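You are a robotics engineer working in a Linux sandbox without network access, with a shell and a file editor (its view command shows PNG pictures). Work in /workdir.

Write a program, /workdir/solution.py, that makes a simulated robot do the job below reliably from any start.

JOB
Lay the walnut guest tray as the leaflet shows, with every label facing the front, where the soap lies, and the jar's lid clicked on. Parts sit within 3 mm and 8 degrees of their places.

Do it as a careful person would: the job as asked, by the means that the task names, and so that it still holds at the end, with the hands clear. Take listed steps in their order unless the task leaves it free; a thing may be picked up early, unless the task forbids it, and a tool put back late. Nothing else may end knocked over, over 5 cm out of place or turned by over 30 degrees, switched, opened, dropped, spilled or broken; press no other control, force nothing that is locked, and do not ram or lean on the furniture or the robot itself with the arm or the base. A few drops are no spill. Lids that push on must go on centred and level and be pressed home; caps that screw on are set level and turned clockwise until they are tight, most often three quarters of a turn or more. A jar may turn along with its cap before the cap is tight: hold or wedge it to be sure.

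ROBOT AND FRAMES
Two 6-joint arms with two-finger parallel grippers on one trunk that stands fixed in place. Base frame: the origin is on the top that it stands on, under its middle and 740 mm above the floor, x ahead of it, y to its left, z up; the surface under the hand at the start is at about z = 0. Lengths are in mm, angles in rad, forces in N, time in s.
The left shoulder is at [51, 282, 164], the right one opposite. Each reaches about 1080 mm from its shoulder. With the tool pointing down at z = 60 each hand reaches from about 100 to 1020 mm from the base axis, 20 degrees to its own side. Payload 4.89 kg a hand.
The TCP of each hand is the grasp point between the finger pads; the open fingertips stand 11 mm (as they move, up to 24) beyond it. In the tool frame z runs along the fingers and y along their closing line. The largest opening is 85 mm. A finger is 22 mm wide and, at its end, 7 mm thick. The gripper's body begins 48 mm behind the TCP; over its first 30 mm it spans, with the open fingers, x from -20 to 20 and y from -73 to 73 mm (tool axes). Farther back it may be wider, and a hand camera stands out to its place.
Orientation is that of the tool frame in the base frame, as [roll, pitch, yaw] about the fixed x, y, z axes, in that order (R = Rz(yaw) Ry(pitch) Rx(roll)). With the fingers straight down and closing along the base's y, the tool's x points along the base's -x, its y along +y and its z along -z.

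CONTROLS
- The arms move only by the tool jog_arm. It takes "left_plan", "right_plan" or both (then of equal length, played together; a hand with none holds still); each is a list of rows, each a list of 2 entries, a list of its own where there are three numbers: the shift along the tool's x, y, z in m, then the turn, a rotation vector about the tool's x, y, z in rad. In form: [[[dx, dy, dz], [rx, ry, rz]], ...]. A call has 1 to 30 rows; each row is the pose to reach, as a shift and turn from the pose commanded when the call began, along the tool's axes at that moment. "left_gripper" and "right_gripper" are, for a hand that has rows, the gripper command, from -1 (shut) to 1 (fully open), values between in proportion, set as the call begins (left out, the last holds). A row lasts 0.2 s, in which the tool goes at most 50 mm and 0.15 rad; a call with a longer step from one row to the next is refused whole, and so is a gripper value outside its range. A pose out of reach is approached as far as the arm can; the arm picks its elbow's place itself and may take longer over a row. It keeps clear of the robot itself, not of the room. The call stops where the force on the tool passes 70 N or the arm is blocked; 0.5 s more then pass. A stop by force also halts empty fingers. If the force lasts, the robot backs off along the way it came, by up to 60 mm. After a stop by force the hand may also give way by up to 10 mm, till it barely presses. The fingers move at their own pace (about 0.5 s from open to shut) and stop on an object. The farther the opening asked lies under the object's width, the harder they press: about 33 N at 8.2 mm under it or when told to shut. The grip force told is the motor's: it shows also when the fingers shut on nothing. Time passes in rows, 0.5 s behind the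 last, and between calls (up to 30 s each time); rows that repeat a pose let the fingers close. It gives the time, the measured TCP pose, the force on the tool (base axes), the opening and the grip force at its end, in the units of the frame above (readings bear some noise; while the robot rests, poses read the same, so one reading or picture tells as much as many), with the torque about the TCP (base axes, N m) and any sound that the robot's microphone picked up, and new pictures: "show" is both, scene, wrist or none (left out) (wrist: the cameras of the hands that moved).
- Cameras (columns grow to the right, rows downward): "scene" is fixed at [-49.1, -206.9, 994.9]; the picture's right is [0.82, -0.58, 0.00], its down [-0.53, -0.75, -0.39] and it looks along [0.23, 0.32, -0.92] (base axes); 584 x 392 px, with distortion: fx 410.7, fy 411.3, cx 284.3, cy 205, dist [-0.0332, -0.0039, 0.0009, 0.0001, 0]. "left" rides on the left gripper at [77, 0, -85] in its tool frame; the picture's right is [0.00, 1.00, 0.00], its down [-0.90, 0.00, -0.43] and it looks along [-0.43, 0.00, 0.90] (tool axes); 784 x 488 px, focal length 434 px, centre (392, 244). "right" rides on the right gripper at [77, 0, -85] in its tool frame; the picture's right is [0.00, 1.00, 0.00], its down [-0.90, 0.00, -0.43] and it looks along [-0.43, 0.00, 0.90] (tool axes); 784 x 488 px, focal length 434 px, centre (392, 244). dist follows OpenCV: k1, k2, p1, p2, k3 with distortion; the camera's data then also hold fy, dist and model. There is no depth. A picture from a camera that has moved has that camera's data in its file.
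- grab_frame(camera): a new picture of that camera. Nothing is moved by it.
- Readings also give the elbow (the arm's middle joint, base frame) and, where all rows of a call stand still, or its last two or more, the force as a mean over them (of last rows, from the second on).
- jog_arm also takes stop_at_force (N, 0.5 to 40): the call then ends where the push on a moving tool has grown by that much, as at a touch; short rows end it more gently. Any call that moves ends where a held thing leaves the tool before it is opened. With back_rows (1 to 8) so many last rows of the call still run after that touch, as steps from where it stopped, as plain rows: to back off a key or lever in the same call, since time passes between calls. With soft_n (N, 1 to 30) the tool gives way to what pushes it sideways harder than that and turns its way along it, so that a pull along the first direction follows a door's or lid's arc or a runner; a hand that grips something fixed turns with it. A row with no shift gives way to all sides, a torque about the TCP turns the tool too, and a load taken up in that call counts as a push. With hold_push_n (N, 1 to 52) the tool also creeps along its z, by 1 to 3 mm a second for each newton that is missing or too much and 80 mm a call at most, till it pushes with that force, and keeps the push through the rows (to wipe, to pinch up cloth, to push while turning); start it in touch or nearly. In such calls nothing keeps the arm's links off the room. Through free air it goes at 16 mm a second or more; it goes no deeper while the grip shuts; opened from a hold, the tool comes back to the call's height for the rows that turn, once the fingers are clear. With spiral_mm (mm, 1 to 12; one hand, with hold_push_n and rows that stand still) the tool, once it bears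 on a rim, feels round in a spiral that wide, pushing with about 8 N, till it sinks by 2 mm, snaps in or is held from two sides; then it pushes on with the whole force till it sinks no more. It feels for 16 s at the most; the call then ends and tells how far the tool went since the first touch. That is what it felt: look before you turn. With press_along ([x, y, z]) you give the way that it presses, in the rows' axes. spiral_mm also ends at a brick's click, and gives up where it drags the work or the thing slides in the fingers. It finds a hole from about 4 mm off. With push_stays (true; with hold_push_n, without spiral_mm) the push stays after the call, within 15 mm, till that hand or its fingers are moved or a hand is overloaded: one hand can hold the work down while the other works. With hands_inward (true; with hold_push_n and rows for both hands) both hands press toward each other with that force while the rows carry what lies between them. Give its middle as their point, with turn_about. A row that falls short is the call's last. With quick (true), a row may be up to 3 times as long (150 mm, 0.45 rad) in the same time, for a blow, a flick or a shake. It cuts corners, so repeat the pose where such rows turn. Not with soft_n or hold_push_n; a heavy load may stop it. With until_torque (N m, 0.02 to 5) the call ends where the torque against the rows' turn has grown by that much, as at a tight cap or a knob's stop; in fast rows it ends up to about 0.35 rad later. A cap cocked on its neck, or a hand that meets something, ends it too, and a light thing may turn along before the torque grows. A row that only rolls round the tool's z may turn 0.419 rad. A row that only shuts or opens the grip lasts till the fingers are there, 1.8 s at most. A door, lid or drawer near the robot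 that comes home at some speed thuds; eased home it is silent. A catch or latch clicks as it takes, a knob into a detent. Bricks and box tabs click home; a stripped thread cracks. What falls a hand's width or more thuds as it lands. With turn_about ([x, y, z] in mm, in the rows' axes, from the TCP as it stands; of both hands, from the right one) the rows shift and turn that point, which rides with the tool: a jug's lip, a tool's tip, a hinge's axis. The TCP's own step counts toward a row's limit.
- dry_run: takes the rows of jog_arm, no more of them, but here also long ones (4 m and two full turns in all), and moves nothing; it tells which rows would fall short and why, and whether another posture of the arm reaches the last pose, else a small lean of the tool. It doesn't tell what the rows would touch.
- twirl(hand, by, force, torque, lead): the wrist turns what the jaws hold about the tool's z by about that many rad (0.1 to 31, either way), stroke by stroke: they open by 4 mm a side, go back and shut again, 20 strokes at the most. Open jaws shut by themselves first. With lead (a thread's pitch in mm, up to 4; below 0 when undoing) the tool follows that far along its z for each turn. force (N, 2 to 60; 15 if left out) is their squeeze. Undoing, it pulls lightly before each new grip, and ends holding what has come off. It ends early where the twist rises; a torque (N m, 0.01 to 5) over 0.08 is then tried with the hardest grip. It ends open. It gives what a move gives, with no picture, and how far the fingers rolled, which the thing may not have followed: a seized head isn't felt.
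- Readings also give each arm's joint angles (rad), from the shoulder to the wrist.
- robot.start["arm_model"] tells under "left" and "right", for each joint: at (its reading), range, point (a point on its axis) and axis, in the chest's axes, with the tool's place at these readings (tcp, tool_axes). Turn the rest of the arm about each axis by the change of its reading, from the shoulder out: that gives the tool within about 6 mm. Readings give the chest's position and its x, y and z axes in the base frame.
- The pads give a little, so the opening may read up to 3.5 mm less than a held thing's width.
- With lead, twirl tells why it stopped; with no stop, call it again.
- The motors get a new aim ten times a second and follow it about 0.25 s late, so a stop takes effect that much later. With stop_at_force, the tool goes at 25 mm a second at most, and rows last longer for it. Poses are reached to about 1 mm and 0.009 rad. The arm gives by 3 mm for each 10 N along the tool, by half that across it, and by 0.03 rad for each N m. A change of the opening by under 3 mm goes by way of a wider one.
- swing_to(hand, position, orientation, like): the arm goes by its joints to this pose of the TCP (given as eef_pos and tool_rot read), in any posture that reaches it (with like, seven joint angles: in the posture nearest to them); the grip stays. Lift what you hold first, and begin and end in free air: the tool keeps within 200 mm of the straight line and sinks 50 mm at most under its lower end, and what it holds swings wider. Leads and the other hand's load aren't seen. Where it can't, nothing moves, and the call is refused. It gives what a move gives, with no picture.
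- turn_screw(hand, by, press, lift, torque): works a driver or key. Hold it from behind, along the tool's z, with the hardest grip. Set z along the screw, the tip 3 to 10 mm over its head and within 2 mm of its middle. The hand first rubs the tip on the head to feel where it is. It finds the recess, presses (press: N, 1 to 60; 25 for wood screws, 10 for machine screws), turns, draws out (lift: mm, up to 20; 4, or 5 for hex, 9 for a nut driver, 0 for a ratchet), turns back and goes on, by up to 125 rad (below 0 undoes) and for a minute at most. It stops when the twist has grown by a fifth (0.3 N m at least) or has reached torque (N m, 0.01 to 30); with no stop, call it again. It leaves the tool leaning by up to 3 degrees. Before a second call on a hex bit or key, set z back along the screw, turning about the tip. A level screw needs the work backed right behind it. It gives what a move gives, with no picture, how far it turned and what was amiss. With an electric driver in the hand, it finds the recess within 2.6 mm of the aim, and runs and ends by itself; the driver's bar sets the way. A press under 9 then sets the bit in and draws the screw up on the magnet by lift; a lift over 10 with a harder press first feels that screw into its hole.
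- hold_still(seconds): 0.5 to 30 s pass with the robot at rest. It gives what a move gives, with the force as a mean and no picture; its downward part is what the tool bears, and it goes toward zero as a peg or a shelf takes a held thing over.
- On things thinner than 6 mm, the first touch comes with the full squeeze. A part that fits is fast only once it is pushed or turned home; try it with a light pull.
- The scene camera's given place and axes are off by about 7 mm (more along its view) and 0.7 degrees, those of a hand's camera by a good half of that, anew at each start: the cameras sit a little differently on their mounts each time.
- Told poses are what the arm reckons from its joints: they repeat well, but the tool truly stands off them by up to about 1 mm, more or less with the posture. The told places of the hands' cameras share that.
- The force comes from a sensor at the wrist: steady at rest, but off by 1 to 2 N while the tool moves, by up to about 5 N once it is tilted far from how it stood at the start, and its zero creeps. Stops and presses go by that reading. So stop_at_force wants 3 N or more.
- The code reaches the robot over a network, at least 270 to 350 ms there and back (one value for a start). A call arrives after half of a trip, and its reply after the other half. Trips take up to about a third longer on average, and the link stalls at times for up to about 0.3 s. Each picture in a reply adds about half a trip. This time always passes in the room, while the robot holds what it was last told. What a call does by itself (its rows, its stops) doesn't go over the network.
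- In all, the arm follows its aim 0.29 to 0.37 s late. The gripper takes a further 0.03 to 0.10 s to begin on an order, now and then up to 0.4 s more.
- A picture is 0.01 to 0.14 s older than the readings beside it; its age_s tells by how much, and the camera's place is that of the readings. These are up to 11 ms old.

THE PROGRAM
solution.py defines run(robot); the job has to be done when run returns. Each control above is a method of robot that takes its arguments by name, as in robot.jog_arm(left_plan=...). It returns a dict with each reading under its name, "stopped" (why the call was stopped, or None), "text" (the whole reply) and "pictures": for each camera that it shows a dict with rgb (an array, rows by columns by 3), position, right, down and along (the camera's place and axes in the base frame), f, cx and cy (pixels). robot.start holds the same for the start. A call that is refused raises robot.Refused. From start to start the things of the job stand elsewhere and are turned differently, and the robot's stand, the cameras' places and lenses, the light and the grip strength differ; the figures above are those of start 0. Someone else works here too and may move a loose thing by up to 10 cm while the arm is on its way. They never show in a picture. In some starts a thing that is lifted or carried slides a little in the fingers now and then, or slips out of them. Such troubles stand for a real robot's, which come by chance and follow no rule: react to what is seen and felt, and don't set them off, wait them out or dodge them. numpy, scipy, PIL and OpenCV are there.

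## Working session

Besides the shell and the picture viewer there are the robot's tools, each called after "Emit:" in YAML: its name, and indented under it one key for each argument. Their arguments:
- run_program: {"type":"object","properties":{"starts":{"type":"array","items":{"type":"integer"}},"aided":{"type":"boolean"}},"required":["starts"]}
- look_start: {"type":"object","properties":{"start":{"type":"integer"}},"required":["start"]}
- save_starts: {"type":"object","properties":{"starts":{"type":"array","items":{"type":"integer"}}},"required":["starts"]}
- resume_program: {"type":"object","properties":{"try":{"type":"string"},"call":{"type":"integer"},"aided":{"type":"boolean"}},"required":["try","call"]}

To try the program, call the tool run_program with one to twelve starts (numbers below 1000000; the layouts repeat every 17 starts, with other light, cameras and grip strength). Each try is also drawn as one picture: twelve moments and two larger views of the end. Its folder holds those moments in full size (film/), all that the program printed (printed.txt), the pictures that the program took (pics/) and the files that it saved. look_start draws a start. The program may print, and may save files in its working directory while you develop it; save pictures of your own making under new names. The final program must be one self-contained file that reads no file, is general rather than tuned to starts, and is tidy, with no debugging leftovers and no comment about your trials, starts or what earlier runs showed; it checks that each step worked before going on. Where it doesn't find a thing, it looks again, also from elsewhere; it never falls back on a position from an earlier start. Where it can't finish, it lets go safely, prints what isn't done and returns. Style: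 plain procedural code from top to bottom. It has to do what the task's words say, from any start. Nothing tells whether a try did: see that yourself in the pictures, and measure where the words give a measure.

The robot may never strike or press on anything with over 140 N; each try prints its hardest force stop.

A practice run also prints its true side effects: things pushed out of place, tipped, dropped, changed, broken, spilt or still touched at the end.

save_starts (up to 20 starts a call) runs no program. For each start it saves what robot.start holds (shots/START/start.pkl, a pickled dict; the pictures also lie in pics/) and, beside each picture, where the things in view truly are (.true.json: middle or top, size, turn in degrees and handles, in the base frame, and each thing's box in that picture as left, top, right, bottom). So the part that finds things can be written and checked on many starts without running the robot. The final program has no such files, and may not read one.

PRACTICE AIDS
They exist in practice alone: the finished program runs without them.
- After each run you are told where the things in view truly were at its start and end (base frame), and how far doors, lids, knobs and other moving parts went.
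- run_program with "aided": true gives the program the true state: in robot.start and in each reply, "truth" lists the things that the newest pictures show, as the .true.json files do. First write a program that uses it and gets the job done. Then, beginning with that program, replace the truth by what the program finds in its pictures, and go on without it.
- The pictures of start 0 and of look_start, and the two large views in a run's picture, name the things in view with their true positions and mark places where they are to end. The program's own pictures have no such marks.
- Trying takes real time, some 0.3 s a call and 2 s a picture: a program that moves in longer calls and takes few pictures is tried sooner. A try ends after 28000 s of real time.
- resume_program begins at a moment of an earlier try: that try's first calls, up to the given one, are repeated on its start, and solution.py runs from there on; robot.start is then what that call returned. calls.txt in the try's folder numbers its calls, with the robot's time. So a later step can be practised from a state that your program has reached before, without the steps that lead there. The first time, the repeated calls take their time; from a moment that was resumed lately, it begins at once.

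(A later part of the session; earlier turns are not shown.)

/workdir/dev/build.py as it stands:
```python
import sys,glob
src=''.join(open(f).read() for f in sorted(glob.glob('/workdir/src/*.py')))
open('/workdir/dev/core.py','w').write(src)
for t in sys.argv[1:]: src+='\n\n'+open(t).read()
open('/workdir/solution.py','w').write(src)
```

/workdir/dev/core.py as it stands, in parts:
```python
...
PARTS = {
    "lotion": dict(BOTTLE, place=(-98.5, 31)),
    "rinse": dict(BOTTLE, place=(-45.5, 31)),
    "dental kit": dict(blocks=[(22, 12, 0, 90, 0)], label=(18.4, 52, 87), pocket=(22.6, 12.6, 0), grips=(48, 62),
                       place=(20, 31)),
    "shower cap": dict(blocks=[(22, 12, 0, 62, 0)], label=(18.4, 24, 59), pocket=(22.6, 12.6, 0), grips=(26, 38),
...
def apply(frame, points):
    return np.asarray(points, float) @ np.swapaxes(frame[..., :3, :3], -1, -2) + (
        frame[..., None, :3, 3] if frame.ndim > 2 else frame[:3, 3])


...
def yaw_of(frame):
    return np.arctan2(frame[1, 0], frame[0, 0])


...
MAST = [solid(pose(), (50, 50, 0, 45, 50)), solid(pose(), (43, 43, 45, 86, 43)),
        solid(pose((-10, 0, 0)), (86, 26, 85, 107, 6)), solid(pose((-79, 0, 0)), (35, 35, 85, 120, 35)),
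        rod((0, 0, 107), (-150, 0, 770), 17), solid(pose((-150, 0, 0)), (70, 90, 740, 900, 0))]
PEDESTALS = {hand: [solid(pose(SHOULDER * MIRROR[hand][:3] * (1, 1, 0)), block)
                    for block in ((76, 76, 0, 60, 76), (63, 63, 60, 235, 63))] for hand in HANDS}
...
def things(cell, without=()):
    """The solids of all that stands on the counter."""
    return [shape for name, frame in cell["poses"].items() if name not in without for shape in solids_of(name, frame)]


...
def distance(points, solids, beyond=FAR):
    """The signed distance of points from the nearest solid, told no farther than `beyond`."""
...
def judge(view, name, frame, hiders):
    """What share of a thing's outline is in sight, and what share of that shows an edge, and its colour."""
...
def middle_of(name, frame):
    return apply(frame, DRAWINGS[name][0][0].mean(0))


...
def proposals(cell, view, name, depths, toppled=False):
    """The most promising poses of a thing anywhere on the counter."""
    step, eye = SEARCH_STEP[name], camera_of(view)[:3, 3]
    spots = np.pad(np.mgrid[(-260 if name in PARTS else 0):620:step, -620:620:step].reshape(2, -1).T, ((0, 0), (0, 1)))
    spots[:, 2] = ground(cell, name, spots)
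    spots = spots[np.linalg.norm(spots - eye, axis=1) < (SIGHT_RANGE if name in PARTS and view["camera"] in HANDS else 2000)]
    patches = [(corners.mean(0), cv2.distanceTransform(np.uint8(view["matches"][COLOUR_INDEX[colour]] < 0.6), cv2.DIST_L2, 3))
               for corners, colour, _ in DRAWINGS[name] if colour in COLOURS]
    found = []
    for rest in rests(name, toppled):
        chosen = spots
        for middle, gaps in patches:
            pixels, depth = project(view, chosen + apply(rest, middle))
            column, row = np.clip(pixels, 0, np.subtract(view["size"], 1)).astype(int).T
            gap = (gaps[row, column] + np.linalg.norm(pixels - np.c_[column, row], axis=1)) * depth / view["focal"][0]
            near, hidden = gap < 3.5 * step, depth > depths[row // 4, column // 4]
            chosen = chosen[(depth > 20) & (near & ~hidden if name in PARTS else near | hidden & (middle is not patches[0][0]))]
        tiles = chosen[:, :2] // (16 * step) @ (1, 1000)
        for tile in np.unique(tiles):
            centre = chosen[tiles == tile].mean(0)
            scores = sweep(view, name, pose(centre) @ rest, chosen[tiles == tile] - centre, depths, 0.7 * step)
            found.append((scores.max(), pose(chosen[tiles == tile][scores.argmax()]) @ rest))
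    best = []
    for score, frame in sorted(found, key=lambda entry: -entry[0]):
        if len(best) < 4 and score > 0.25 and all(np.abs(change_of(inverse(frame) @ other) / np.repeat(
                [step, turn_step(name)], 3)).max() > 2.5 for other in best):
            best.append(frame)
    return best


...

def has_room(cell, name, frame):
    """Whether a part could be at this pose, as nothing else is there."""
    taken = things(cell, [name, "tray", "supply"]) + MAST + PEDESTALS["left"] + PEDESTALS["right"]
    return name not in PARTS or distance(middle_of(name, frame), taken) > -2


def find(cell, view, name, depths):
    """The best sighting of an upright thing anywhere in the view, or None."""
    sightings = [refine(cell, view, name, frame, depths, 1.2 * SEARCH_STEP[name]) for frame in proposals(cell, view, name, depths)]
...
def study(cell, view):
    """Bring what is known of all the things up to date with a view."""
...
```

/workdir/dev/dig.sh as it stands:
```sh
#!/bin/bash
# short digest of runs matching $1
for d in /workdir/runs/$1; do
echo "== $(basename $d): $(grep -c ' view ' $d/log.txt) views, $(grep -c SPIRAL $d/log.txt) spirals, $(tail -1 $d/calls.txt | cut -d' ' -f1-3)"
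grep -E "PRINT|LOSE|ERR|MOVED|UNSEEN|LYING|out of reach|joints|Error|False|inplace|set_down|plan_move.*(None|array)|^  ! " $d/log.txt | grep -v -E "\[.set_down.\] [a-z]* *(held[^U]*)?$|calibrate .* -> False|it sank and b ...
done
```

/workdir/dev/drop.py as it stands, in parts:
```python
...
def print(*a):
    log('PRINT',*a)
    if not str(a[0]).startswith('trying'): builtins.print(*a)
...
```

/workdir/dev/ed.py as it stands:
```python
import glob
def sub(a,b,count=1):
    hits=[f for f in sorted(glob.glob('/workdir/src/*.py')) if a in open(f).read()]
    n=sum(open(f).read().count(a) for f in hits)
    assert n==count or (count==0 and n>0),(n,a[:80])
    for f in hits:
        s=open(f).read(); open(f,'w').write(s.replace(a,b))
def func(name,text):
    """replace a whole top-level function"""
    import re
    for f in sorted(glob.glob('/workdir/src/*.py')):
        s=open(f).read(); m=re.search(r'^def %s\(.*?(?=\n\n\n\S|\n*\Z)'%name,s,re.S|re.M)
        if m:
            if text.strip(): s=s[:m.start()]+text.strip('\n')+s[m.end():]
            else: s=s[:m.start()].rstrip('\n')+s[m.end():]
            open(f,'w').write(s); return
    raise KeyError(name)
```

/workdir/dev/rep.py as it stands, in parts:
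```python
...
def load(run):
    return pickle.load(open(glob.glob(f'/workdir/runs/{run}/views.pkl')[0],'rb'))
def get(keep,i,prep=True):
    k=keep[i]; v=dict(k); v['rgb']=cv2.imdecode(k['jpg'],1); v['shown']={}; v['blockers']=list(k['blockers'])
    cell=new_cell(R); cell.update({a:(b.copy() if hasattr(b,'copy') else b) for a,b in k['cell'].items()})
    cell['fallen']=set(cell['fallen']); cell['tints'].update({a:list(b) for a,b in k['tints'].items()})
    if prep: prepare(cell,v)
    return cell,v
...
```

Emit:
run_program:
  starts: [300,301,302,303,304,305,306,307,308,309,310,311]
  aided: true

```text
start 300: the program ran to its end; ended at 840 s after 358 calls; force stops 0; side effects: none; picture: runs/037_start300/film.png
truly, at the start (base frame, mm): walnut guest tray middle [150.0, -143.0, 11.0], turned -85.0 degrees; body lotion bottle middle [87.0, 98.0, 41.0], turned -6.0 degrees; mouth rinse bottle middle [258.0, -30.0, 41.0], turned 164.0 degrees; dental kit carton middle [-7.0, 298.0, 45.0], turned 38.0 degrees; shower cap carton middle [272.0, 370.0, 31.0], turned 31.0 degrees; wrapped face soap middle [212.0, 243.0, 19.0], turned -88.0 degrees; cotton pad jar middle [217.0, 145.0, 27.0], turned -173.0 degrees; bamboo jar lid middle [212.0, 71.0, 13.0], turned 37.0 degrees; guest tray leaflet middle [478.0, -62.0, 133.0], turned -81.0 degrees; white supply tray middle [248.0, 186.0, 7.0], turned -87.0 degrees
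truly, at the end (base frame, mm): walnut guest tray middle [148.0, -143.0, 11.0], turned -85.0 degrees; body lotion bottle middle [171.0, -42.0, 47.0], turned -86.0 degrees; mouth rinse bottle middle [175.0, -95.0, 47.0], turned -86.0 degrees; dental kit carton middle [180.0, -160.0, 51.0], turned -86.0 degrees; shower cap carton middle [186.0, -230.0, 37.0], turned -86.0 degrees; wrapped face soap middle [121.0, -200.0, 21.0], turned -85.0 degrees; cotton pad jar middle [114.0, -73.0, 29.0], turned -38.0 degrees; bamboo jar lid middle [115.0, -73.0, 55.0], turned 115.0 degrees
The guest tray is laid.

start 301: the program ran to its end; ended at 1047 s after 363 calls; force stops 0; side effects: none; picture: runs/037_start301/film.png
truly, at the start (base frame, mm): walnut guest tray middle [168.0, 119.0, 11.0], turned 84.0 degrees; body lotion bottle middle [90.0, -117.0, 45.0], turned 2.0 degrees; mouth rinse bottle middle [43.0, 164.0, 41.0], turned -16.0 degrees; dental kit carton middle [334.0, -273.0, 45.0], turned -83.0 degrees; shower cap carton middle [-3.0, -211.0, 31.0], turned 0.0 degrees; wrapped face soap middle [176.0, -285.0, 19.0], turned 90.0 degrees; cotton pad jar middle [155.0, -177.0, 27.0], turned 87.0 degrees; bamboo jar lid middle [174.0, -90.0, 13.0], turned 90.0 degrees
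truly, at the end (base frame, mm): walnut guest tray middle [168.0, 119.0, 11.0], turned 84.0 degrees; body lotion bottle middle [127.0, 25.0, 47.0], turned 84.0 degrees; mouth rinse bottle middle [133.0, 77.0, 47.0], turned 84.0 degrees; dental kit carton middle [139.0, 142.0, 51.0], turned 85.0 degrees; shower cap carton middle [-3.0, -211.0, 31.0], turned 0.0 degrees; wrapped face soap middle [176.0, -285.0, 19.0], turned 90.0 degrees; cotton pad jar middle [155.0, -177.0, 27.0], turned 87.0 degrees; bamboo jar lid middle [174.0, -90.0, 13.0], turned 90.0 degrees
Not done: the shower cap is not in its place; the soap is not in its place; the jar is not in its place; the lid is not in its place; the lid is not clicked on

start 302: the program ran to its end; ended at 810 s after 347 calls; force stops 0; side effects: none; picture: runs/037_start302/film.png
truly, at the start (base frame, mm): walnut guest tray middle [108.0, -180.0, 11.0], turned -85.0 degrees; body lotion bottle middle [309.0, 302.0, 41.0], turned 177.0 degrees; mouth rinse bottle middle [385.0, 114.0, 41.0], turned -121.0 degrees; dental kit carton middle [15.0, 116.0, 45.0], turned 156.0 degrees; shower cap carton middle [221.0, -136.0, 31.0], turned 107.0 degrees; wrapped face soap middle [124.0, 235.0, 19.0], turned -90.0 degrees; cotton pad jar middle [134.0, 119.0, 27.0], turned -10.0 degrees; bamboo jar lid middle [126.0, 40.0, 13.0], turned -90.0 degrees; guest tray leaflet middle [421.0, -149.0, 133.0], turned -94.0 degrees
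truly, at the end (base frame, mm): walnut guest tray middle [108.0, -179.0, 11.0], turned -85.0 degrees; body lotion bottle middle [129.0, -79.0, 47.0], turned -85.0 degrees; mouth rinse bottle middle [135.0, -132.0, 47.0], turned -84.0 degrees; dental kit carton middle [141.0, -196.0, 51.0], turned -85.0 degrees; shower cap carton middle [147.0, -265.0, 37.0], turned -85.0 degrees; wrapped face soap middle [83.0, -237.0, 21.0], turned -85.0 degrees; cotton pad jar middle [74.0, -111.0, 29.0], turned 121.0 degrees; bamboo jar lid middle [74.0, -111.0, 54.0], turned -9.0 degrees
The guest tray is laid.

start 303: the program ran to its end; ended at 880 s after 370 calls; force stops 0; side effects: none; picture: runs/037_start303/film.png
truly, at the start (base frame, mm): walnut guest tray middle [150.0, -167.0, 11.0], turned -85.0 degrees; body lotion bottle middle [175.0, 234.0, 45.0], turned -160.0 degrees; mouth rinse bottle middle [273.0, 395.0, 41.0], turned 5.0 degrees; dental kit carton middle [306.0, 160.0, 45.0], turned -152.0 degrees; shower cap carton middle [36.0, 116.0, 31.0], turned 1.0 degrees; wrapped face soap middle [124.0, 269.0, 19.0], turned -88.0 degrees; cotton pad jar middle [126.0, 149.0, 27.0], turned 110.0 degrees; bamboo jar lid middle [116.0, 66.0, 13.0], turned -17.0 degrees; guest tray leaflet middle [390.0, -93.0, 133.0], turned -92.0 degrees; white supply tray middle [164.0, 176.0, 7.0], turned -88.0 degrees
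truly, at the end (base frame, mm): walnut guest tray middle [150.0, -167.0, 11.0], turned -85.0 degrees; body lotion bottle middle [173.0, -67.0, 47.0], turned -86.0 degrees; mouth rinse bottle middle [177.0, -120.0, 47.0], turned -85.0 degrees; dental kit carton middle [182.0, -184.0, 51.0], turned -85.0 degrees; shower cap carton middle [188.0, -254.0, 37.0], turned -85.0 degrees; wrapped face soap middle [124.0, -225.0, 21.0], turned -85.0 degrees; cotton pad jar middle [116.0, -99.0, 29.0], turned 101.0 degrees; bamboo jar lid middle [116.0, -99.0, 54.0], turned -54.0 degrees
The guest tray is laid.

start 304: the program ran to its end; ended at 807 s after 342 calls; force stops 0; side effects: none; picture: runs/037_start304/film.png
truly, at the start (base frame, mm): walnut guest tray middle [153.0, -187.0, 11.0], turned 77.0 degrees; body lotion bottle middle [-26.0, 114.0, 41.0], turned -140.0 degrees; mouth rinse bottle middle [197.0, 150.0, 45.0], turned 83.0 degrees; dental kit carton middle [307.0, 119.0, 45.0], turned -58.0 degrees; shower cap carton middle [385.0, 231.0, 31.0], turned 154.0 degrees; wrapped face soap middle [137.0, 294.0, 19.0], turned -126.0 degrees; cotton pad jar middle [122.0, 175.0, 27.0], turned -89.0 degrees; bamboo jar lid middle [124.0, 85.0, 13.0], turned -89.0 degrees; guest tray leaflet middle [493.0, -49.0, 133.0], turned -95.0 degrees; white supply tray middle [156.0, 185.0, 7.0], turned -89.0 degrees
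truly, at the end (base frame, mm): walnut guest tray middle [153.0, -187.0, 11.0], turned 77.0 degrees; body lotion bottle middle [101.0, -276.0, 47.0], turned 77.0 degrees; mouth rinse bottle middle [113.0, -224.0, 47.0], turned 77.0 degrees; dental kit carton middle [127.0, -161.0, 51.0], turned 77.0 degrees; shower cap carton middle [144.0, -93.0, 37.0], turned 77.0 degrees; wrapped face soap middle [196.0, -140.0, 21.0], turned 77.0 degrees; cotton pad jar middle [164.0, -263.0, 29.0], turned -87.0 degrees; bamboo jar lid middle [164.0, -263.0, 54.0], turned -178.0 degrees
The guest tray is laid.

start 305: the program ran to its end; ended at 1047 s after 441 calls; force stops 0; side effects: none; picture: runs/037_start305/film.png
truly, at the start (base frame, mm): walnut guest tray middle [143.0, -154.0, 11.0], turned -92.0 degrees; body lotion bottle middle [372.0, 245.0, 41.0], turned 159.0 degrees; mouth rinse bottle middle [268.0, -123.0, 41.0], turned 121.0 degrees; dental kit carton middle [-34.0, 232.0, 45.0], turned 128.0 degrees; shower cap carton middle [215.0, 378.0, 31.0], turned -135.0 degrees; wrapped face soap middle [124.0, 285.0, 19.0], turned -90.0 degrees; cotton pad jar middle [138.0, 196.0, 27.0], turned 68.0 degrees; bamboo jar lid middle [143.0, 113.0, 13.0], turned 111.0 degrees; guest tray leaflet middle [447.0, -119.0, 133.0], turned -79.0 degrees
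truly, at the end (base frame, mm): walnut guest tray middle [142.0, -154.0, 11.0], turned -92.0 degrees; body lotion bottle middle [176.0, -58.0, 47.0], turned -92.0 degrees; mouth rinse bottle middle [175.0, -110.0, 47.0], turned -92.0 degrees; dental kit carton middle [173.0, -176.0, 51.0], turned -92.0 degrees; shower cap carton middle [170.0, -245.0, 37.0], turned -92.0 degrees; wrapped face soap middle [110.0, -209.0, 21.0], turned -92.0 degrees; cotton pad jar middle [116.0, -83.0, 29.0], turned -123.0 degrees; bamboo jar lid middle [116.0, -83.0, 54.0], turned -164.0 degrees
The guest tray is laid.

start 306: the program ran to its end; ended at 903 s after 376 calls; force stops 0; side effects: none; picture: runs/037_start306/film.png
truly, at the start (base frame, mm): walnut guest tray middle [152.0, -145.0, 11.0], turned -83.0 degrees; body lotion bottle middle [300.0, 330.0, 41.0], turned 166.0 degrees; mouth rinse bottle middle [315.0, -14.0, 41.0], turned -77.0 degrees; dental kit carton middle [-41.0, 235.0, 45.0], turned -16.0 degrees; shower cap carton middle [285.0, 152.0, 31.0], turned -109.0 degrees; wrapped face soap middle [124.0, 285.0, 19.0], turned -90.0 degrees; cotton pad jar middle [126.0, 180.0, 27.0], turned -90.0 degrees; bamboo jar lid middle [127.0, 74.0, 13.0], turned 79.0 degrees; guest tray leaflet middle [481.0, 19.0, 133.0], turned -92.0 degrees
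truly, at the end (base frame, mm): walnut guest tray middle [153.0, -144.0, 11.0], turned -83.0 degrees; body lotion bottle middle [171.0, -43.0, 47.0], turned -83.0 degrees; mouth rinse bottle middle [177.0, -94.0, 47.0], turned -83.0 degrees; dental kit carton middle [185.0, -159.0, 51.0], turned -83.0 degrees; shower cap carton middle [195.0, -229.0, 37.0], turned -83.0 degrees; wrapped face soap middle [129.0, -202.0, 21.0], turned -83.0 degrees; cotton pad jar middle [116.0, -76.0, 29.0], turned 99.0 degrees; bamboo jar lid middle [117.0, -76.0, 55.0], turned -17.0 degrees
The guest tray is laid.

start 307: the program ran to its end; ended at 1527 s after 585 calls; force stops 0; side effects: none; picture: runs/037_start307/film.png
truly, at the start (base frame, mm): walnut guest tray middle [132.0, -162.0, 11.0], turned -82.0 degrees; body lotion bottle middle [33.0, 263.0, 41.0], turned 6.0 degrees; mouth rinse bottle middle [293.0, -40.0, 41.0], turned -67.0 degrees; dental kit carton middle [317.0, 41.0, 45.0], turned 129.0 degrees; shower cap carton middle [288.0, 116.0, 31.0], turned 26.0 degrees; wrapped face soap middle [124.0, 285.0, 19.0], turned -90.0 degrees; cotton pad jar middle [126.0, 180.0, 27.0], turned -90.0 degrees; bamboo jar lid middle [126.0, 90.0, 13.0], turned -90.0 degrees; guest tray leaflet middle [486.0, 30.0, 133.0], turned -92.0 degrees
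truly, at the end (base frame, mm): walnut guest tray middle [139.0, -153.0, 11.0], turned -83.0 degrees; body lotion bottle middle [158.0, -51.0, 47.0], turned -83.0 degrees; mouth rinse bottle middle [164.0, -104.0, 47.0], turned -83.0 degrees; dental kit carton middle [173.0, -168.0, 51.0], turned -82.0 degrees; shower cap carton middle [182.0, -238.0, 37.0], turned -83.0 degrees; wrapped face soap middle [115.0, -211.0, 21.0], turned -82.0 degrees; cotton pad jar middle [101.0, -86.0, 29.0], turned 87.0 degrees; bamboo jar lid middle [101.0, -86.0, 54.0], turned 100.0 degrees
The guest tray is laid.

start 308: the program ran to its end; ended at 812 s after 350 calls; force stops 0; side effects: none; picture: runs/037_start308/film.png
truly, at the start (base frame, mm): walnut guest tray middle [191.0, -200.0, 11.0], turned -93.0 degrees; body lotion bottle middle [288.0, 246.0, 41.0], turned 55.0 degrees; mouth rinse bottle middle [212.0, 77.0, 45.0], turned -12.0 degrees; dental kit carton middle [379.0, 384.0, 45.0], turned -52.0 degrees; shower cap carton middle [126.0, 7.0, 31.0], turned 164.0 degrees; wrapped face soap middle [153.0, 267.0, 19.0], turned -102.0 degrees; cotton pad jar middle [134.0, 164.0, 27.0], turned -102.0 degrees; bamboo jar lid middle [101.0, 93.0, 13.0], turned -151.0 degrees; guest tray leaflet middle [491.0, -28.0, 133.0], turned -88.0 degrees
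truly, at the end (base frame, mm): walnut guest tray middle [191.0, -200.0, 11.0], turned -93.0 degrees; body lotion bottle middle [228.0, -103.0, 47.0], turned -93.0 degrees; mouth rinse bottle middle [225.0, -157.0, 47.0], turned -93.0 degrees; dental kit carton middle [222.0, -221.0, 51.0], turned -93.0 degrees; shower cap carton middle [218.0, -292.0, 37.0], turned -93.0 degrees; wrapped face soap middle [158.0, -253.0, 21.0], turned -93.0 degrees; cotton pad jar middle [167.0, -128.0, 29.0], turned -114.0 degrees; bamboo jar lid middle [168.0, -129.0, 55.0], turned 82.0 degrees
The guest tray is laid.

start 309: the program ran to its end; ended at 1116 s after 425 calls; force stops 0; side effects: none; picture: runs/037_start309/film.png
truly, at the start (base frame, mm): walnut guest tray middle [167.0, -161.0, 11.0], turned -92.0 degrees; body lotion bottle middle [-20.0, 264.0, 41.0], turned -84.0 degrees; mouth rinse bottle middle [369.0, 212.0, 41.0], turned 126.0 degrees; dental kit carton middle [211.0, 377.0, 45.0], turned -164.0 degrees; shower cap carton middle [330.0, 334.0, 31.0], turned -89.0 degrees; wrapped face soap middle [141.0, 260.0, 19.0], turned -107.0 degrees; cotton pad jar middle [125.0, 176.0, 27.0], turned -90.0 degrees; bamboo jar lid middle [126.0, 86.0, 13.0], turned -90.0 degrees; guest tray leaflet middle [408.0, -105.0, 133.0], turned -107.0 degrees
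truly, at the end (base frame, mm): walnut guest tray middle [166.0, -161.0, 11.0], turned -93.0 degrees; body lotion bottle middle [202.0, -65.0, 47.0], turned -93.0 degrees; mouth rinse bottle middle [200.0, -119.0, 47.0], turned -93.0 degrees; dental kit carton middle [197.0, -183.0, 51.0], turned -93.0 degrees; shower cap carton middle [192.0, -252.0, 37.0], turned -93.0 degrees; wrapped face soap middle [133.0, -214.0, 21.0], turned -93.0 degrees; cotton pad jar middle [142.0, -89.0, 29.0], turned -94.0 degrees; bamboo jar lid middle [142.0, -89.0, 54.0], turned -85.0 degrees
The guest tray is laid.

start 310: the program ran to its end; ended at 810 s after 327 calls; force stops 0; side effects: none; picture: runs/037_start310/film.png
truly, at the start (base frame, mm): walnut guest tray middle [135.0, -175.0, 11.0], turned -79.0 degrees; body lotion bottle middle [298.0, 137.0, 41.0], turned 16.0 degrees; mouth rinse bottle middle [301.0, -141.0, 41.0], turned -173.0 degrees; dental kit carton middle [-31.0, 111.0, 45.0], turned -120.0 degrees; shower cap carton middle [282.0, 22.0, 31.0], turned 6.0 degrees; wrapped face soap middle [122.0, 199.0, 19.0], turned -53.0 degrees; cotton pad jar middle [125.0, 103.0, 27.0], turned 0.0 degrees; bamboo jar lid middle [126.0, 40.0, 13.0], turned -90.0 degrees; guest tray leaflet middle [470.0, 25.0, 133.0], turned -81.0 degrees; white supply tray middle [160.0, 140.0, 7.0], turned -90.0 degrees
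truly, at the end (base frame, mm): walnut guest tray middle [135.0, -167.0, 11.0], turned -79.0 degrees; body lotion bottle middle [147.0, -65.0, 47.0], turned -79.0 degrees; mouth rinse bottle middle [158.0, -118.0, 47.0], turned -79.0 degrees; dental kit carton middle [169.0, -182.0, 51.0], turned -79.0 degrees; shower cap carton middle [182.0, -250.0, 37.0], turned -79.0 degrees; wrapped face soap middle [115.0, -227.0, 21.0], turned -78.0 degrees; cotton pad jar middle [94.0, -103.0, 29.0], turned 117.0 degrees; bamboo jar lid middle [94.0, -103.0, 54.0], turned 117.0 degrees
The guest tray is laid.

start 311: the program ran to its end; ended at 1133 s after 453 calls; force stops 0; side effects: none; picture: runs/037_start311/film.png
truly, at the start (base frame, mm): walnut guest tray middle [135.0, -121.0, 11.0], turned -97.0 degrees; body lotion bottle middle [283.0, 259.0, 41.0], turned 156.0 degrees; dental kit carton middle [169.0, 97.0, 49.0], turned -112.0 degrees; shower cap carton middle [264.0, 80.0, 31.0], turned 150.0 degrees; wrapped face soap middle [98.0, 249.0, 19.0], turned 37.0 degrees; cotton pad jar middle [110.0, 180.0, 27.0], turned -84.0 degrees; bamboo jar lid middle [105.0, 65.0, 13.0], turned 141.0 degrees; guest tray leaflet middle [496.0, 3.0, 133.0], turned -90.0 degrees
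truly, at the end (base frame, mm): walnut guest tray middle [135.0, -120.0, 11.0], turned -97.0 degrees; body lotion bottle middle [178.0, -26.0, 47.0], turned -97.0 degrees; mouth rinse bottle middle [171.0, -78.0, 47.0], turned -96.0 degrees; dental kit carton middle [164.0, -143.0, 51.0], turned -96.0 degrees; shower cap carton middle [155.0, -213.0, 37.0], turned -96.0 degrees; wrapped face soap middle [98.0, -171.0, 21.0], turned -97.0 degrees; cotton pad jar middle [117.0, -47.0, 29.0], turned 50.0 degrees; bamboo jar lid middle [117.0, -47.0, 54.0], turned 84.0 degrees
The guest tray is laid.
```

```bash
cd /workdir && dev/dig.sh "037_start301" 200 40; dev/dig.sh "037_start307" 160 40; dev/dig.sh "037_start310" 160 20
```

```text
== 037_start301: 100 views, 0 spirals, 363 1047.0 s
LOSE jar [ 158.69 -173.37    4.  ]
LOSE rinse [ 43.42 163.26 115.4 ]
PRINT trying again: the rinse slipped out of the fingers
view 60  r [] le +leaflet[170. 238.   0.] ERR leaflet 447/2
inplace dental kit None
inplace dental kit None
inplace dental kit None
inplace dental kit None
inplace dental kit None
inplace dental kit None
plan_move shower cap -> None | call 274 clock 780.6 cpu 0
plan_move shower cap -> None | call 288 clock 834.4 cpu 0
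plan_move soap -> None | call 288 clock 834.4 cpu 0
plan_move soap -> None | call 296 clock 858.0 cpu 0
plan_move jar -> None | call 296 clock 858.0 cpu 2
plan_move jar -> None | call 302 clock 883.6 cpu 2
inplace rinse None
inplace dental kit None
inplace rinse None
inplace dental kit None
inplace rinse None
inplace dental kit None
inplace rinse None
inplace dental kit None
inplace rinse None
inplace dental kit None
plan_move shower cap -> None | call 324 clock 948.6 cpu 0
plan_move soap -> None | call 324 clock 948.6 cpu 0
plan_move jar -> None | call 324 clock 948.6 cpu 2
inplace rinse None
inplace dental kit None
inplace rinse None
inplace dental kit None
inplace rinse None
inplace dental kit None
inplace rinse None
inplace dental kit None
inplace rinse None
inplace dental kit None
plan_move shower cap -> None | call 342 clock 992.2 cpu 0
== 037_start307: 135 views, 7 spirals, 585 1527.2 s
LOSE dental kit [317.5   41.42   0.  ]
PRINT trying again: the dental kit has been moved
view 49  l ['take'] sh ERR shower cap 6/2
inplace dental kit None
LOSE shower cap [287.75 115.57   0.  ]
PRINT trying again: the shower cap has been moved
inplace shower cap None
plan_move soap -> ('soap', 'right', 2.48, 'tilt', 0.3, array([285., -55.,   0.])) | call 316 clock 842.9 cpu 2
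plan_move soap -> ('soap', 'right', 2.48, 'tilt', 0.3, array([285., -55.,   0.])) | call 323 clock 863.1 cpu 2
set_down right -> True | call 346 clock 910.1 cpu 0
LOSE soap [285.54 -55.6    0.  ]
PRINT trying again: the soap has been moved
view 87  l ['put_in_place']  held[0. 0. 0.]UNSEEN
PRINT trying again: the soap does not show between the fingers
set_down left -> True | call 408 clock 1076.1 cpu 0
LOSE soap [285.41 -53.52   0.  ]
PRINT trying again: the soap has been moved
LOSE soap [ 252.39 -117.98    0.01]
PRINT trying again: the soap has been moved
inplace soap False
== 037_start310: 74 views, 2 spirals, 327 809.4 s
```

```bash
cd /workdir && cut -c1-170 runs/037_start301/log.txt | tail -90
```

```text
      inplace dental kit None
      view 65  r ['confirm'] 
      inplace dental kit None
      view 66  r ['confirm'] 
 confirm ->  | call 274 clock 780.6 cpu 6
 plan_move shower cap -> None | call 274 clock 780.6 cpu 0
 plan_clearing shower cap -> None | call 274 clock 780.6 cpu 1
      view 67  l ['examine'] shsoja
      view 68  l ['examine'] sh
 examine shower cap ->  | call 288 clock 834.4 cpu 6
 plan_move shower cap -> None | call 288 clock 834.4 cpu 0
 plan_clearing shower cap -> None | call 288 clock 834.4 cpu 1
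 plan_move soap -> None | call 288 clock 834.4 cpu 0
 plan_clearing soap -> None | call 288 clock 834.4 cpu 1
      view 69  l ['examine'] susoja
      view 70  l ['examine'] susoja
 examine soap ->  | call 296 clock 858.0 cpu 3
 plan_move soap -> None | call 296 clock 858.0 cpu 0
 plan_clearing soap -> None | call 296 clock 858.0 cpu 1
 plan_move jar -> None | call 296 clock 858.0 cpu 2
 plan_clearing jar -> None | call 296 clock 858.0 cpu 10
      view 71  l ['examine'] sushsolija
      view 72  l ['examine'] trsulija
 examine jar ->  | call 302 clock 883.6 cpu 2
 plan_move jar -> None | call 302 clock 883.6 cpu 2
 plan_clearing jar -> None | call 302 clock 883.6 cpu 9
      view 73  r ['confirm'] li
      inplace rinse None
      inplace dental kit None
      view 74  r ['confirm'] 
      inplace rinse None
      inplace dental kit None
      view 75  r ['confirm'] 
      inplace rinse None
      inplace dental kit None
      view 76  r ['confirm'] 
      inplace rinse None
      inplace dental kit None
      view 77  r ['confirm'] 
      inplace rinse None
      inplace dental kit None
      view 78  r ['confirm'] lija
 confirm ->  | call 324 clock 948.6 cpu 7
 plan_move shower cap -> None | call 324 clock 948.6 cpu 0
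 plan_clearing shower cap -> None | call 324 clock 948.6 cpu 1
 plan_move soap -> None | call 324 clock 948.6 cpu 0
 plan_clearing soap -> None | call 324 clock 948.6 cpu 1
 plan_move jar -> None | call 324 clock 948.6 cpu 2
 plan_clearing jar -> None | call 324 clock 948.6 cpu 10
      view 79  r ['confirm'] 
      inplace rinse None
      inplace dental kit None
      view 80  r ['confirm'] 
      inplace rinse None
      inplace dental kit None
      view 81  r ['confirm'] 
      inplace rinse None
      inplace dental kit None
      view 82  r ['confirm'] 
      inplace rinse None
      inplace dental kit None
      view 83  r ['confirm'] 
      inplace rinse None
      inplace dental kit None
      view 84  r ['confirm'] 
 confirm ->  | call 342 clock 992.2 cpu 6
 plan_move shower cap -> None | call 342 clock 992.2 cpu 0
 plan_clearing shower cap -> None | call 342 clock 992.2 cpu 1
 plan_move soap -> None | call 342 clock 992.2 cpu 0
 plan_clearing soap -> None | call 342 clock 992.2 cpu 1
 plan_move jar -> None | call 342 clock 992.2 cpu 2
 plan_clearing jar -> None | call 342 clock 992.2 cpu 10
      view 85  r ['confirm'] 
      inplace rinse None
      inplace dental kit None
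      view 86  r ['confirm'] 
      inplace rinse None
      inplace dental kit None
      view 87  r ['confirm'] 
      inplace rinse None
      inplace dental kit None
      view 88  r ['confirm'] 
      inplace rinse None
      inplace dental kit None
      view 89  r ['confirm'] 
      inplace rinse None
      inplace dental kit None
      view 90  r ['confirm'] lija
 confirm ->  | call 360 clock 1038.2 cpu 6
PRINT Not done: the shower cap is not in its place; the soap is not in its place; the jar is not in its place; the lid is not in its place; the lid is not clicked on
```

```bash
cd /workdir && cut -c1-150 runs/037_start301/log.txt | head -52; cat tmp/v1.py; python - <<'EOF'
import sys; sys.path.insert(0,'/workdir/dev')
from rep import *
keep=load('037_start301')
for i,k in enumerate(keep):
    t=[t for t in k['truth'] or [] if 'leaflet' in t['name']]
    if t: print(i,t[0]['centre'],t[0]['yaw'],t[0].get('box'),end=' | ')
EOF
python tmp/v1.py 037_start301 "[0,1,2,3,4,5,6,7,8,9,10,60]" 420
```

```text
      view 0  s ['survey'] trsurideshsoliloja +tray[161. 116.   0.] +supply[ 136. -193.    0.] +rinse[ 39. 159.   0.] +dental kit[ 331. -273.    0.] +
      view 1  s ['overview'] trsurideshsoliloja
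  overview ->  | call 4 clock 17.6 cpu 2
      view 2  r ['survey'] trsudesoliloja
      view 3  l ['survey'] trsuridesoliloja
      view 4  l ['survey'] trri
      view 5  r ['survey'] sudesoloja
      view 6  r ['survey'] sudesoloja
      view 7  r ['survey'] trshlo
      view 8  r ['survey'] trsuridesoliloja
  LOSE jar [ 158.69 -173.37    4.  ]
      view 9  l ['survey'] trsurililo
      view 10  l ['survey'] 
      view 11  r ['survey'] sudeso
      view 12  l ['survey'] surishlilo
      view 13  l ['survey'] sudeshlilo
      view 14  l ['survey'] 
      view 15  r ['survey'] 
      view 16  r ['survey'] trrili
      view 17  r ['survey'] 
      view 18  l ['calibrate'] tr
      view 19  l ['calibrate'] trri
      view 20  l ['calibrate'] trrili
      view 21  l ['calibrate'] trli
      mount [ 2.99  2.43  5.02  0.25  0.13 -0.03] miss [0.22 0.21 0.26 0.14]
      view 21 again l ['calibrate'] tr
      view 21 again l ['calibrate'] trri
      view 21 again l ['calibrate'] trrili
      view 21 again l ['calibrate'] trli
  calibrate left tray -> True | call 80 clock 270.5 cpu 17
      view 22  r ['calibrate'] trri
      view 23  r ['calibrate'] trri
      view 24  r ['calibrate'] trli
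      view 25  r ['calibrate'] trrililo
      mount [-2.52 -0.22  1.52 -0.39  0.22 -0.26] miss [0.28 0.35 0.3  0.46]
      view 25 again r ['calibrate'] trri
      view 25 again r ['calibrate'] trri
      view 25 again r ['calibrate'] trli
      view 25 again r ['calibrate'] trrililo
  calibrate right tray -> True | call 96 clock 324.8 cpu 23
      view 26  s ['overview'] trsurideshsolilo
      mount [-0.17  0.22 -3.5  -0.09  0.18  0.19] miss [0.29]
      view 26 again s ['overview'] trsurideshsolilo
  overview ->  | call 100 clock 347.4 cpu 15
  sharpen leaflet ->  | call 100 clock 347.4 cpu 0
      view 27  l ['sharpen'] trdeshsolilo
      view 28  l ['sharpen'] shsolilo
  sharpen supply ->  | call 108 clock 383.1 cpu 11
 survey ->  | call 108 clock 383.1 cpu 143
      view 29  l [] sushso
      view 30  l [] trsusoli
      view 31  l [] sushsolilo
import sys; sys.path.insert(0,'/workdir/dev')
from rep import *
keep=load(sys.argv[1]); imgs=[]
for i in eval(sys.argv[2]):
    cell,v=get(keep,i,False)
    img=draw(v,{n:f for n,f in cell['poses'].items() if n!='leaflet'})
    for h,x in cell['held'].items():
        if x and h==v['camera']: img=draw(v,{x[0]:v['tool']@x[1]},img,(0,255,0))
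    w=int(sys.argv[3]) if len(sys.argv)>3 else 640
    imgs.append(text(cv2.resize(img,(w,w*488//784),interpolation=cv2.INTER_AREA),f"{i} {v['camera']} {keep[i]['stack'][-1:]}"))
    if len(sys.argv)>4: print(i,[(NAMES.get(t['name']),np.round(t['centre'],1).tolist(),t['yaw'],t['tilt']) for t in v['truth'] if NAMES.get(t['name']) in sys.argv[4].split(',')])
sheet(imgs,1280//w)
12 [-166.0, -57.0, 133.0] 91.0 None | 13 [-166.0, -57.0, 133.0] 91.0 None | 14 [-166.0, -57.0, 133.0] 91.0 None | 16 [-166.0, -57.0, 133.0] 91.0 None | 18 [-166.0, -57.0, 133.0] 91.0 None | 19 [-166.0, -57.0, 133.0] 91.0 None | 20 [-166.0, -57.0, 133.0] 91.0 None | 21 [-166.0, -57.0, 133.0] 91.0 None | 22 [-166.0, -57.0, 133.0] 91.0 None | 23 [-166.0, -57.0, 133.0] 91.0 None | 24 [-166.0, -57.0, 133.0] 91.0 None | 25 [-166.0, -57.0, 133.0] 91.0 None | 27 [-166.0, -57.0, 133.0] 91.0 None | 28 [-166.0, -57.0, 133.0] 91.0 None | 29 [-166.0, -57.0, 133.0] 91.0 None | 30 [-166.0, -57.0, 133.0] 91.0 None | 31 [-166.0, -57.0, 133.0] 91.0 None | 32 [-166.0, -57.0, 133.0] 91.0 None | 33 [-166.0, -57.0, 133.0] 91.0 None | 34 [-166.0, -57.0, 133.0] 91.0 None | 35 [-166.0, -57.0, 133.0] 91.0 None | 36 [-166.0, -57.0, 133.0] 91.0 None | 37 [-166.0, -57.0, 133.0] 91.0 None | 38 [-166.0, -57.0, 133.0] 91.0 None | 39 [-166.0, -57.0, 133.0] 91.0 None | 40 [-166.0, -57.0, 133.0] 91.0 None | 41 [-166.0, -57.0, 133.0] 91.0 None | 42 [-166.0, -57.0, 133.0] 91.0 None | 43 [-166.0, -57.0, 133.0] 91.0 None | 44 [-166.0, -57.0, 133.0] 91.0 None | 45 [-166.0, -57.0, 133.0] 91.0 None | 46 [-166.0, -57.0, 133.0] 91.0 None | 47 [-166.0, -57.0, 133.0] 91.0 None | 48 [-166.0, -57.0, 133.0] 91.0 None | 49 [-166.0, -57.0, 133.0] 91.0 None | 50 [-166.0, -57.0, 133.0] 91.0 None | 51 [-166.0, -57.0, 133.0] 91.0 None | 52 [-166.0, -57.0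, 133.0] 91.0 None | 53 [-166.0, -57.0, 133.0] 91.0 None | 58 [-166.0, -57.0, 133.0] 91.0 None | 59 [-166.0, -57.0, 133.0] 91.0 None | 60 [-166.0, -57.0, 133.0] 91.0 None | 61 [-166.0, -57.0, 133.0] 91.0 None | 63 [-166.0, -57.0, 133.0] 91.0 None | 64 [-166.0, -57.0, 133.0] 91.0 None | 66 [-166.0, -57.0, 133.0] 91.0 None | 67 [-166.0, -57.0, 133.0] 91.0 None | 68 [-166.0, -57.0, 133.0] 91.0 None | 69 [-166.0, -57.0, 133.0] 91.0 None | 70 [-166.0, -57.0, 133.0] 91.0 None | 71 [-166.0, -57.0, 133.0] 91.0 None | 72 [-166.0, -57.0, 133.0] 91.0 None | 73 [-166.0, -57.0, 133.0] 91.0 None | 74 [-166.0, -57.0, 133.0] 91.0 None | 75 [-166.0, -57.0, 133.0] 91.0 None | 76 [-166.0, -57.0, 133.0] 91.0 None | 77 [-166.0, -57.0, 133.0] 91.0 None | 79 [-166.0, -57.0, 133.0] 91.0 None | 80 [-166.0, -57.0, 133.0] 91.0 None | 81 [-166.0, -57.0, 133.0] 91.0 None | 82 [-166.0, -57.0, 133.0] 91.0 None | 83 [-166.0, -57.0, 133.0] 91.0 None | 84 [-166.0, -57.0, 133.0] 91.0 None | 85 [-166.0, -57.0, 133.0] 91.0 None | 86 [-166.0, -57.0, 133.0] 91.0 None | 87 [-166.0, -57.0, 133.0] 91.0 None | 88 [-166.0, -57.0, 133.0] 91.0 None | 89 [-166.0, -57.0, 133.0] 91.0 None | 
```

View /workdir/tmp/a.png

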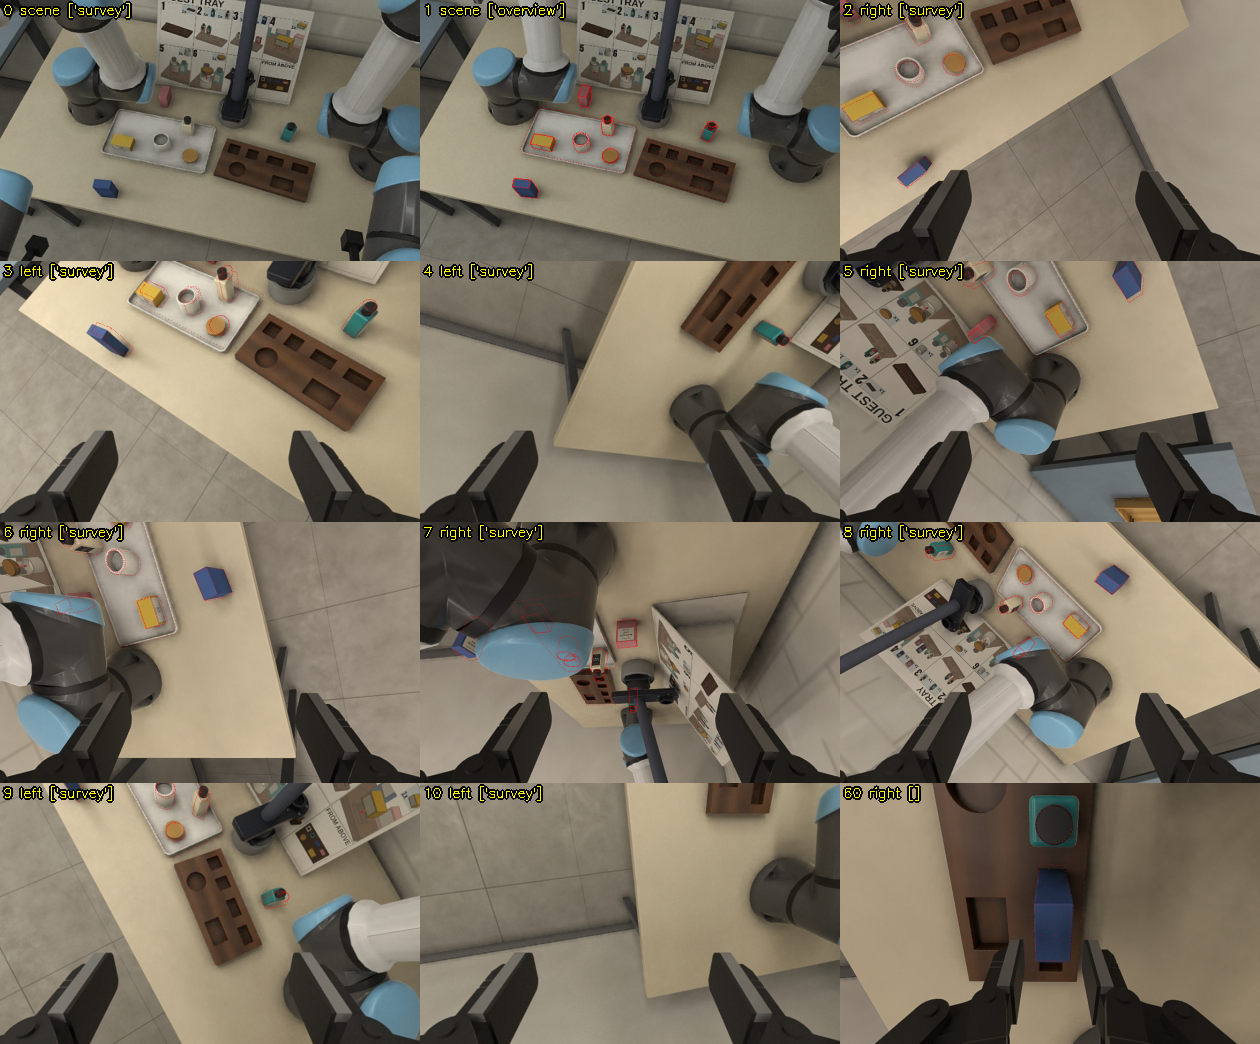

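```bash
cd /workdir && python - <<'EOF'
import sys; sys.path.insert(0,'dev')
from ed import *
sub('''    spots = np.pad(np.mgrid[(-260 if name in PARTS else 0):620:step, -620:620:step].reshape(2, -1).T, ((0, 0), (0, 1)))
''','''    nearest = 0 if name in ("tray", "supply") else -300
    spots = np.pad(np.mgrid[nearest:620:step, -620:620:step].reshape(2, -1).T, ((0, 0), (0, 1)))
''')
func('has_room','''def has_room(cell, name, frame):
    """Whether a thing could be at this pose, as nothing else is there."""
    robot = MAST + PEDESTALS["left"] + PEDESTALS["right"]
    if name == "leaflet":
        footprint = np.mgrid[-180:181:30, -60:61:30, 10:11].reshape(3, -1).T
        return distance(apply(frame, footprint), things(cell, [*PARTS, name]) + robot).min() > -5
    return name not in PARTS or distance(middle_of(name, frame), things(cell, [name, "tray", "supply"]) + robot) > -2
''')
EOF
python dev/build.py; cat > tmp/t24.py <<'EOF'
import sys; sys.path.insert(0,'/workdir/dev')
from rep import *
keep=load('037_start301')
f=keep[61]['cell']['poses']['leaflet']; print(f[:3,3],np.degrees(yaw_of(f)))
cell,v=get(keep,60); print(has_room(cell,'leaflet',f))
print(judge(v,'leaflet',f,things(cell,['leaflet'])))
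for i in (0,1,5,8,9,26,60):
    cell,v=get(keep,i,False); study(cell,v); print(i,cell['poses'].get('leaflet',np.eye(4))[:3,3])
EOF
python tmp/t24.py; sed -n '/view 70 /,$p' runs/037_start307/log.txt | cut -c1-190 | head -90
```

```text
[169.66 237.66   0.  ] 85.48747425712818
False
(np.float64(0.56875), np.float32(0.79489875), np.float64(0.9347091507125687))
0 [-169.51  -62.03    0.  ]
1 [-169.57  -61.99    0.  ]
5 [0. 0. 0.]
8 [-164.53  -47.97    0.  ]
9 [0. 0. 0.]
26 [-169.54  -61.98    0.  ]
60 [0. 0. 0.]
      view 70  r ['confirm'] tr
 confirm ->  | call 316 clock 842.9 cpu 1
 calibrate left tray -> False | call 316 clock 842.9 cpu 0
 plan_move soap -> ('soap', 'right', 2.48, 'tilt', 0.3, array([285., -55.,   0.])) | call 316 clock 842.9 cpu 2
      view 71  r ['examine'] susoja
      view 72  r ['examine'] suso
 examine soap right ->  | call 323 clock 863.1 cpu 3
 calibrate left tray -> False | call 323 clock 863.1 cpu 0
 plan_move soap -> ('soap', 'right', 2.48, 'tilt', 0.3, array([285., -55.,   0.])) | call 323 clock 863.1 cpu 2
      view 73  r ['take'] suso
      view 74  r ['take'] so
 take ->  | call 337 clock 890.9 cpu 1
      view 75  r ['set_down'] soja held[-0.5 -0.7 -0.2]
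      view 76  r ['set_down'] soja
 set_down right -> True | call 346 clock 910.1 cpu 0
 calibrate left tray -> False | call 346 clock 910.1 cpu 0
 plan_move soap -> ('soap', 'left', 1.27, 'tilt', 0.0, '') | call 346 clock 910.1 cpu 0
  LOSE soap [285.54 -55.6    0.  ]
      view 77  l ['take'] 
PRINT trying again: the soap has been moved
 recover ->  | call 351 clock 924.4 cpu 0
      view 78  r [] 
      view 79  r [] 
      view 80  r [] 
 calibrate left tray -> False | call 361 clock 954.6 cpu 0
 plan_move soap -> ('soap', 'left', 1.27, 'tilt', 0.0, '') | call 361 clock 954.6 cpu 0
      view 81  r ['examine'] so
      view 82  r ['examine'] so
 examine soap left ->  | call 367 clock 978.0 cpu 3
 calibrate left tray -> False | call 367 clock 978.0 cpu 0
 plan_move soap -> ('soap', 'left', 1.27, 'tilt', 0.0, '') | call 367 clock 978.0 cpu 0
      view 83  l ['take'] 
      view 84  l ['take'] 
 take ->  | call 381 clock 1009.5 cpu 1
      view 85  l ['put_in_place'] so held[ 2.1 -0.1 -3.5]
      view 86  l ['put_in_place'] so held[ 3.8  1.3 -3.7]
  ! 395 1051.3 ['the left tool went since the first touch: [-3.5, -0.1, -0.1]']
  SPIRAL 3
      view 87  l ['put_in_place']  held[0. 0. 0.]UNSEEN
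PRINT trying again: the soap does not show between the fingers
      view 88  l ['set_down'] so held[-3.  -1.7 -4.5]
      view 89  l ['set_down'] 
  set_down left -> True | call 408 clock 1076.1 cpu 0
 recover ->  | call 408 clock 1076.1 cpu 0
 calibrate left tray -> False | call 408 clock 1076.1 cpu 0
 plan_move soap -> ('soap', 'left', 1.27, 'tilt', 0.0, '') | call 408 clock 1076.1 cpu 0
      view 90  r ['examine'] so
      view 91  r ['examine'] susoli
 examine soap left ->  | call 417 clock 1104.3 cpu 4
 calibrate left tray -> False | call 417 clock 1104.3 cpu 0
 plan_move soap -> ('soap', 'left', 1.27, 'tilt', 0.0, '') | call 417 clock 1104.3 cpu 0
      view 92  l ['take'] 
  LOSE soap [285.41 -53.52   0.  ]
      view 93  l ['take'] 
PRINT trying again: the soap has been moved
 recover ->  | call 425 clock 1125.6 cpu 0
      view 94  r [] 
      view 95  r [] 
      view 96  r [] 
 calibrate left tray -> False | call 437 clock 1157.3 cpu 0
 plan_move soap -> ('soap', 'left', 1.73, 'tilt', 0.0, '') | call 437 clock 1157.3 cpu 0
      view 97  r ['examine'] so
      view 98  r ['examine'] so
 examine soap left ->  | call 443 clock 1183.1 cpu 3
 calibrate left tray -> False | call 443 clock 1183.1 cpu 0
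 plan_move soap -> ('soap', 'left', 1.69, 'tilt', 0.0, '') | call 443 clock 1183.1 cpu 0
  LOSE soap [ 252.39 -117.98    0.01]
      view 99  l ['take'] 
PRINT trying again: the soap has been moved
 recover ->  | call 447 clock 1195.6 cpu 0
      view 100  r [] 
      view 101  r [] suli
      view 102  r [] 
 calibrate left tray -> False | call 458 clock 1227.3 cpu 0
 plan_move soap -> ('soap', 'left', 1.85, 'tilt', 0.0, '') | call 458 clock 1227.3 cpu 0
      view 103  r ['examine'] trso
      view 104  r ['examine'] trso
 examine soap left ->  | call 465 clock 1256.8 cpu 4
 calibrate left tray -> False | call 465 clock 1256.8 cpu 0
 plan_move soap -> ('soap', 'left', 1.8, 'tilt', 0.0, '') | call 465 clock 1256.8 cpu 0
      view 105  l ['take'] 
      view 106  l ['take'] 
 take ->  | call 479 clock 1287.8 cpu 0
      view 107  l ['put_in_place'] so held[ 3.2  1.1 -4.5]
      view 108  l ['put_in_place'] so held[ 1.9  0.9 -2.3]
  ! 493 1316.8 ['the left tool went since the first touch: [2.3, 1.3, -10.1]', 'stopped in row 4 (left hand): it sank and bears again, or is held from two sides; the commanded pose is now th
  SPIRAL 3
 put_in_place left ->  | call 495 clock 1320.7 cpu 1
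      view 109  l [] 
      inplace soap False
```

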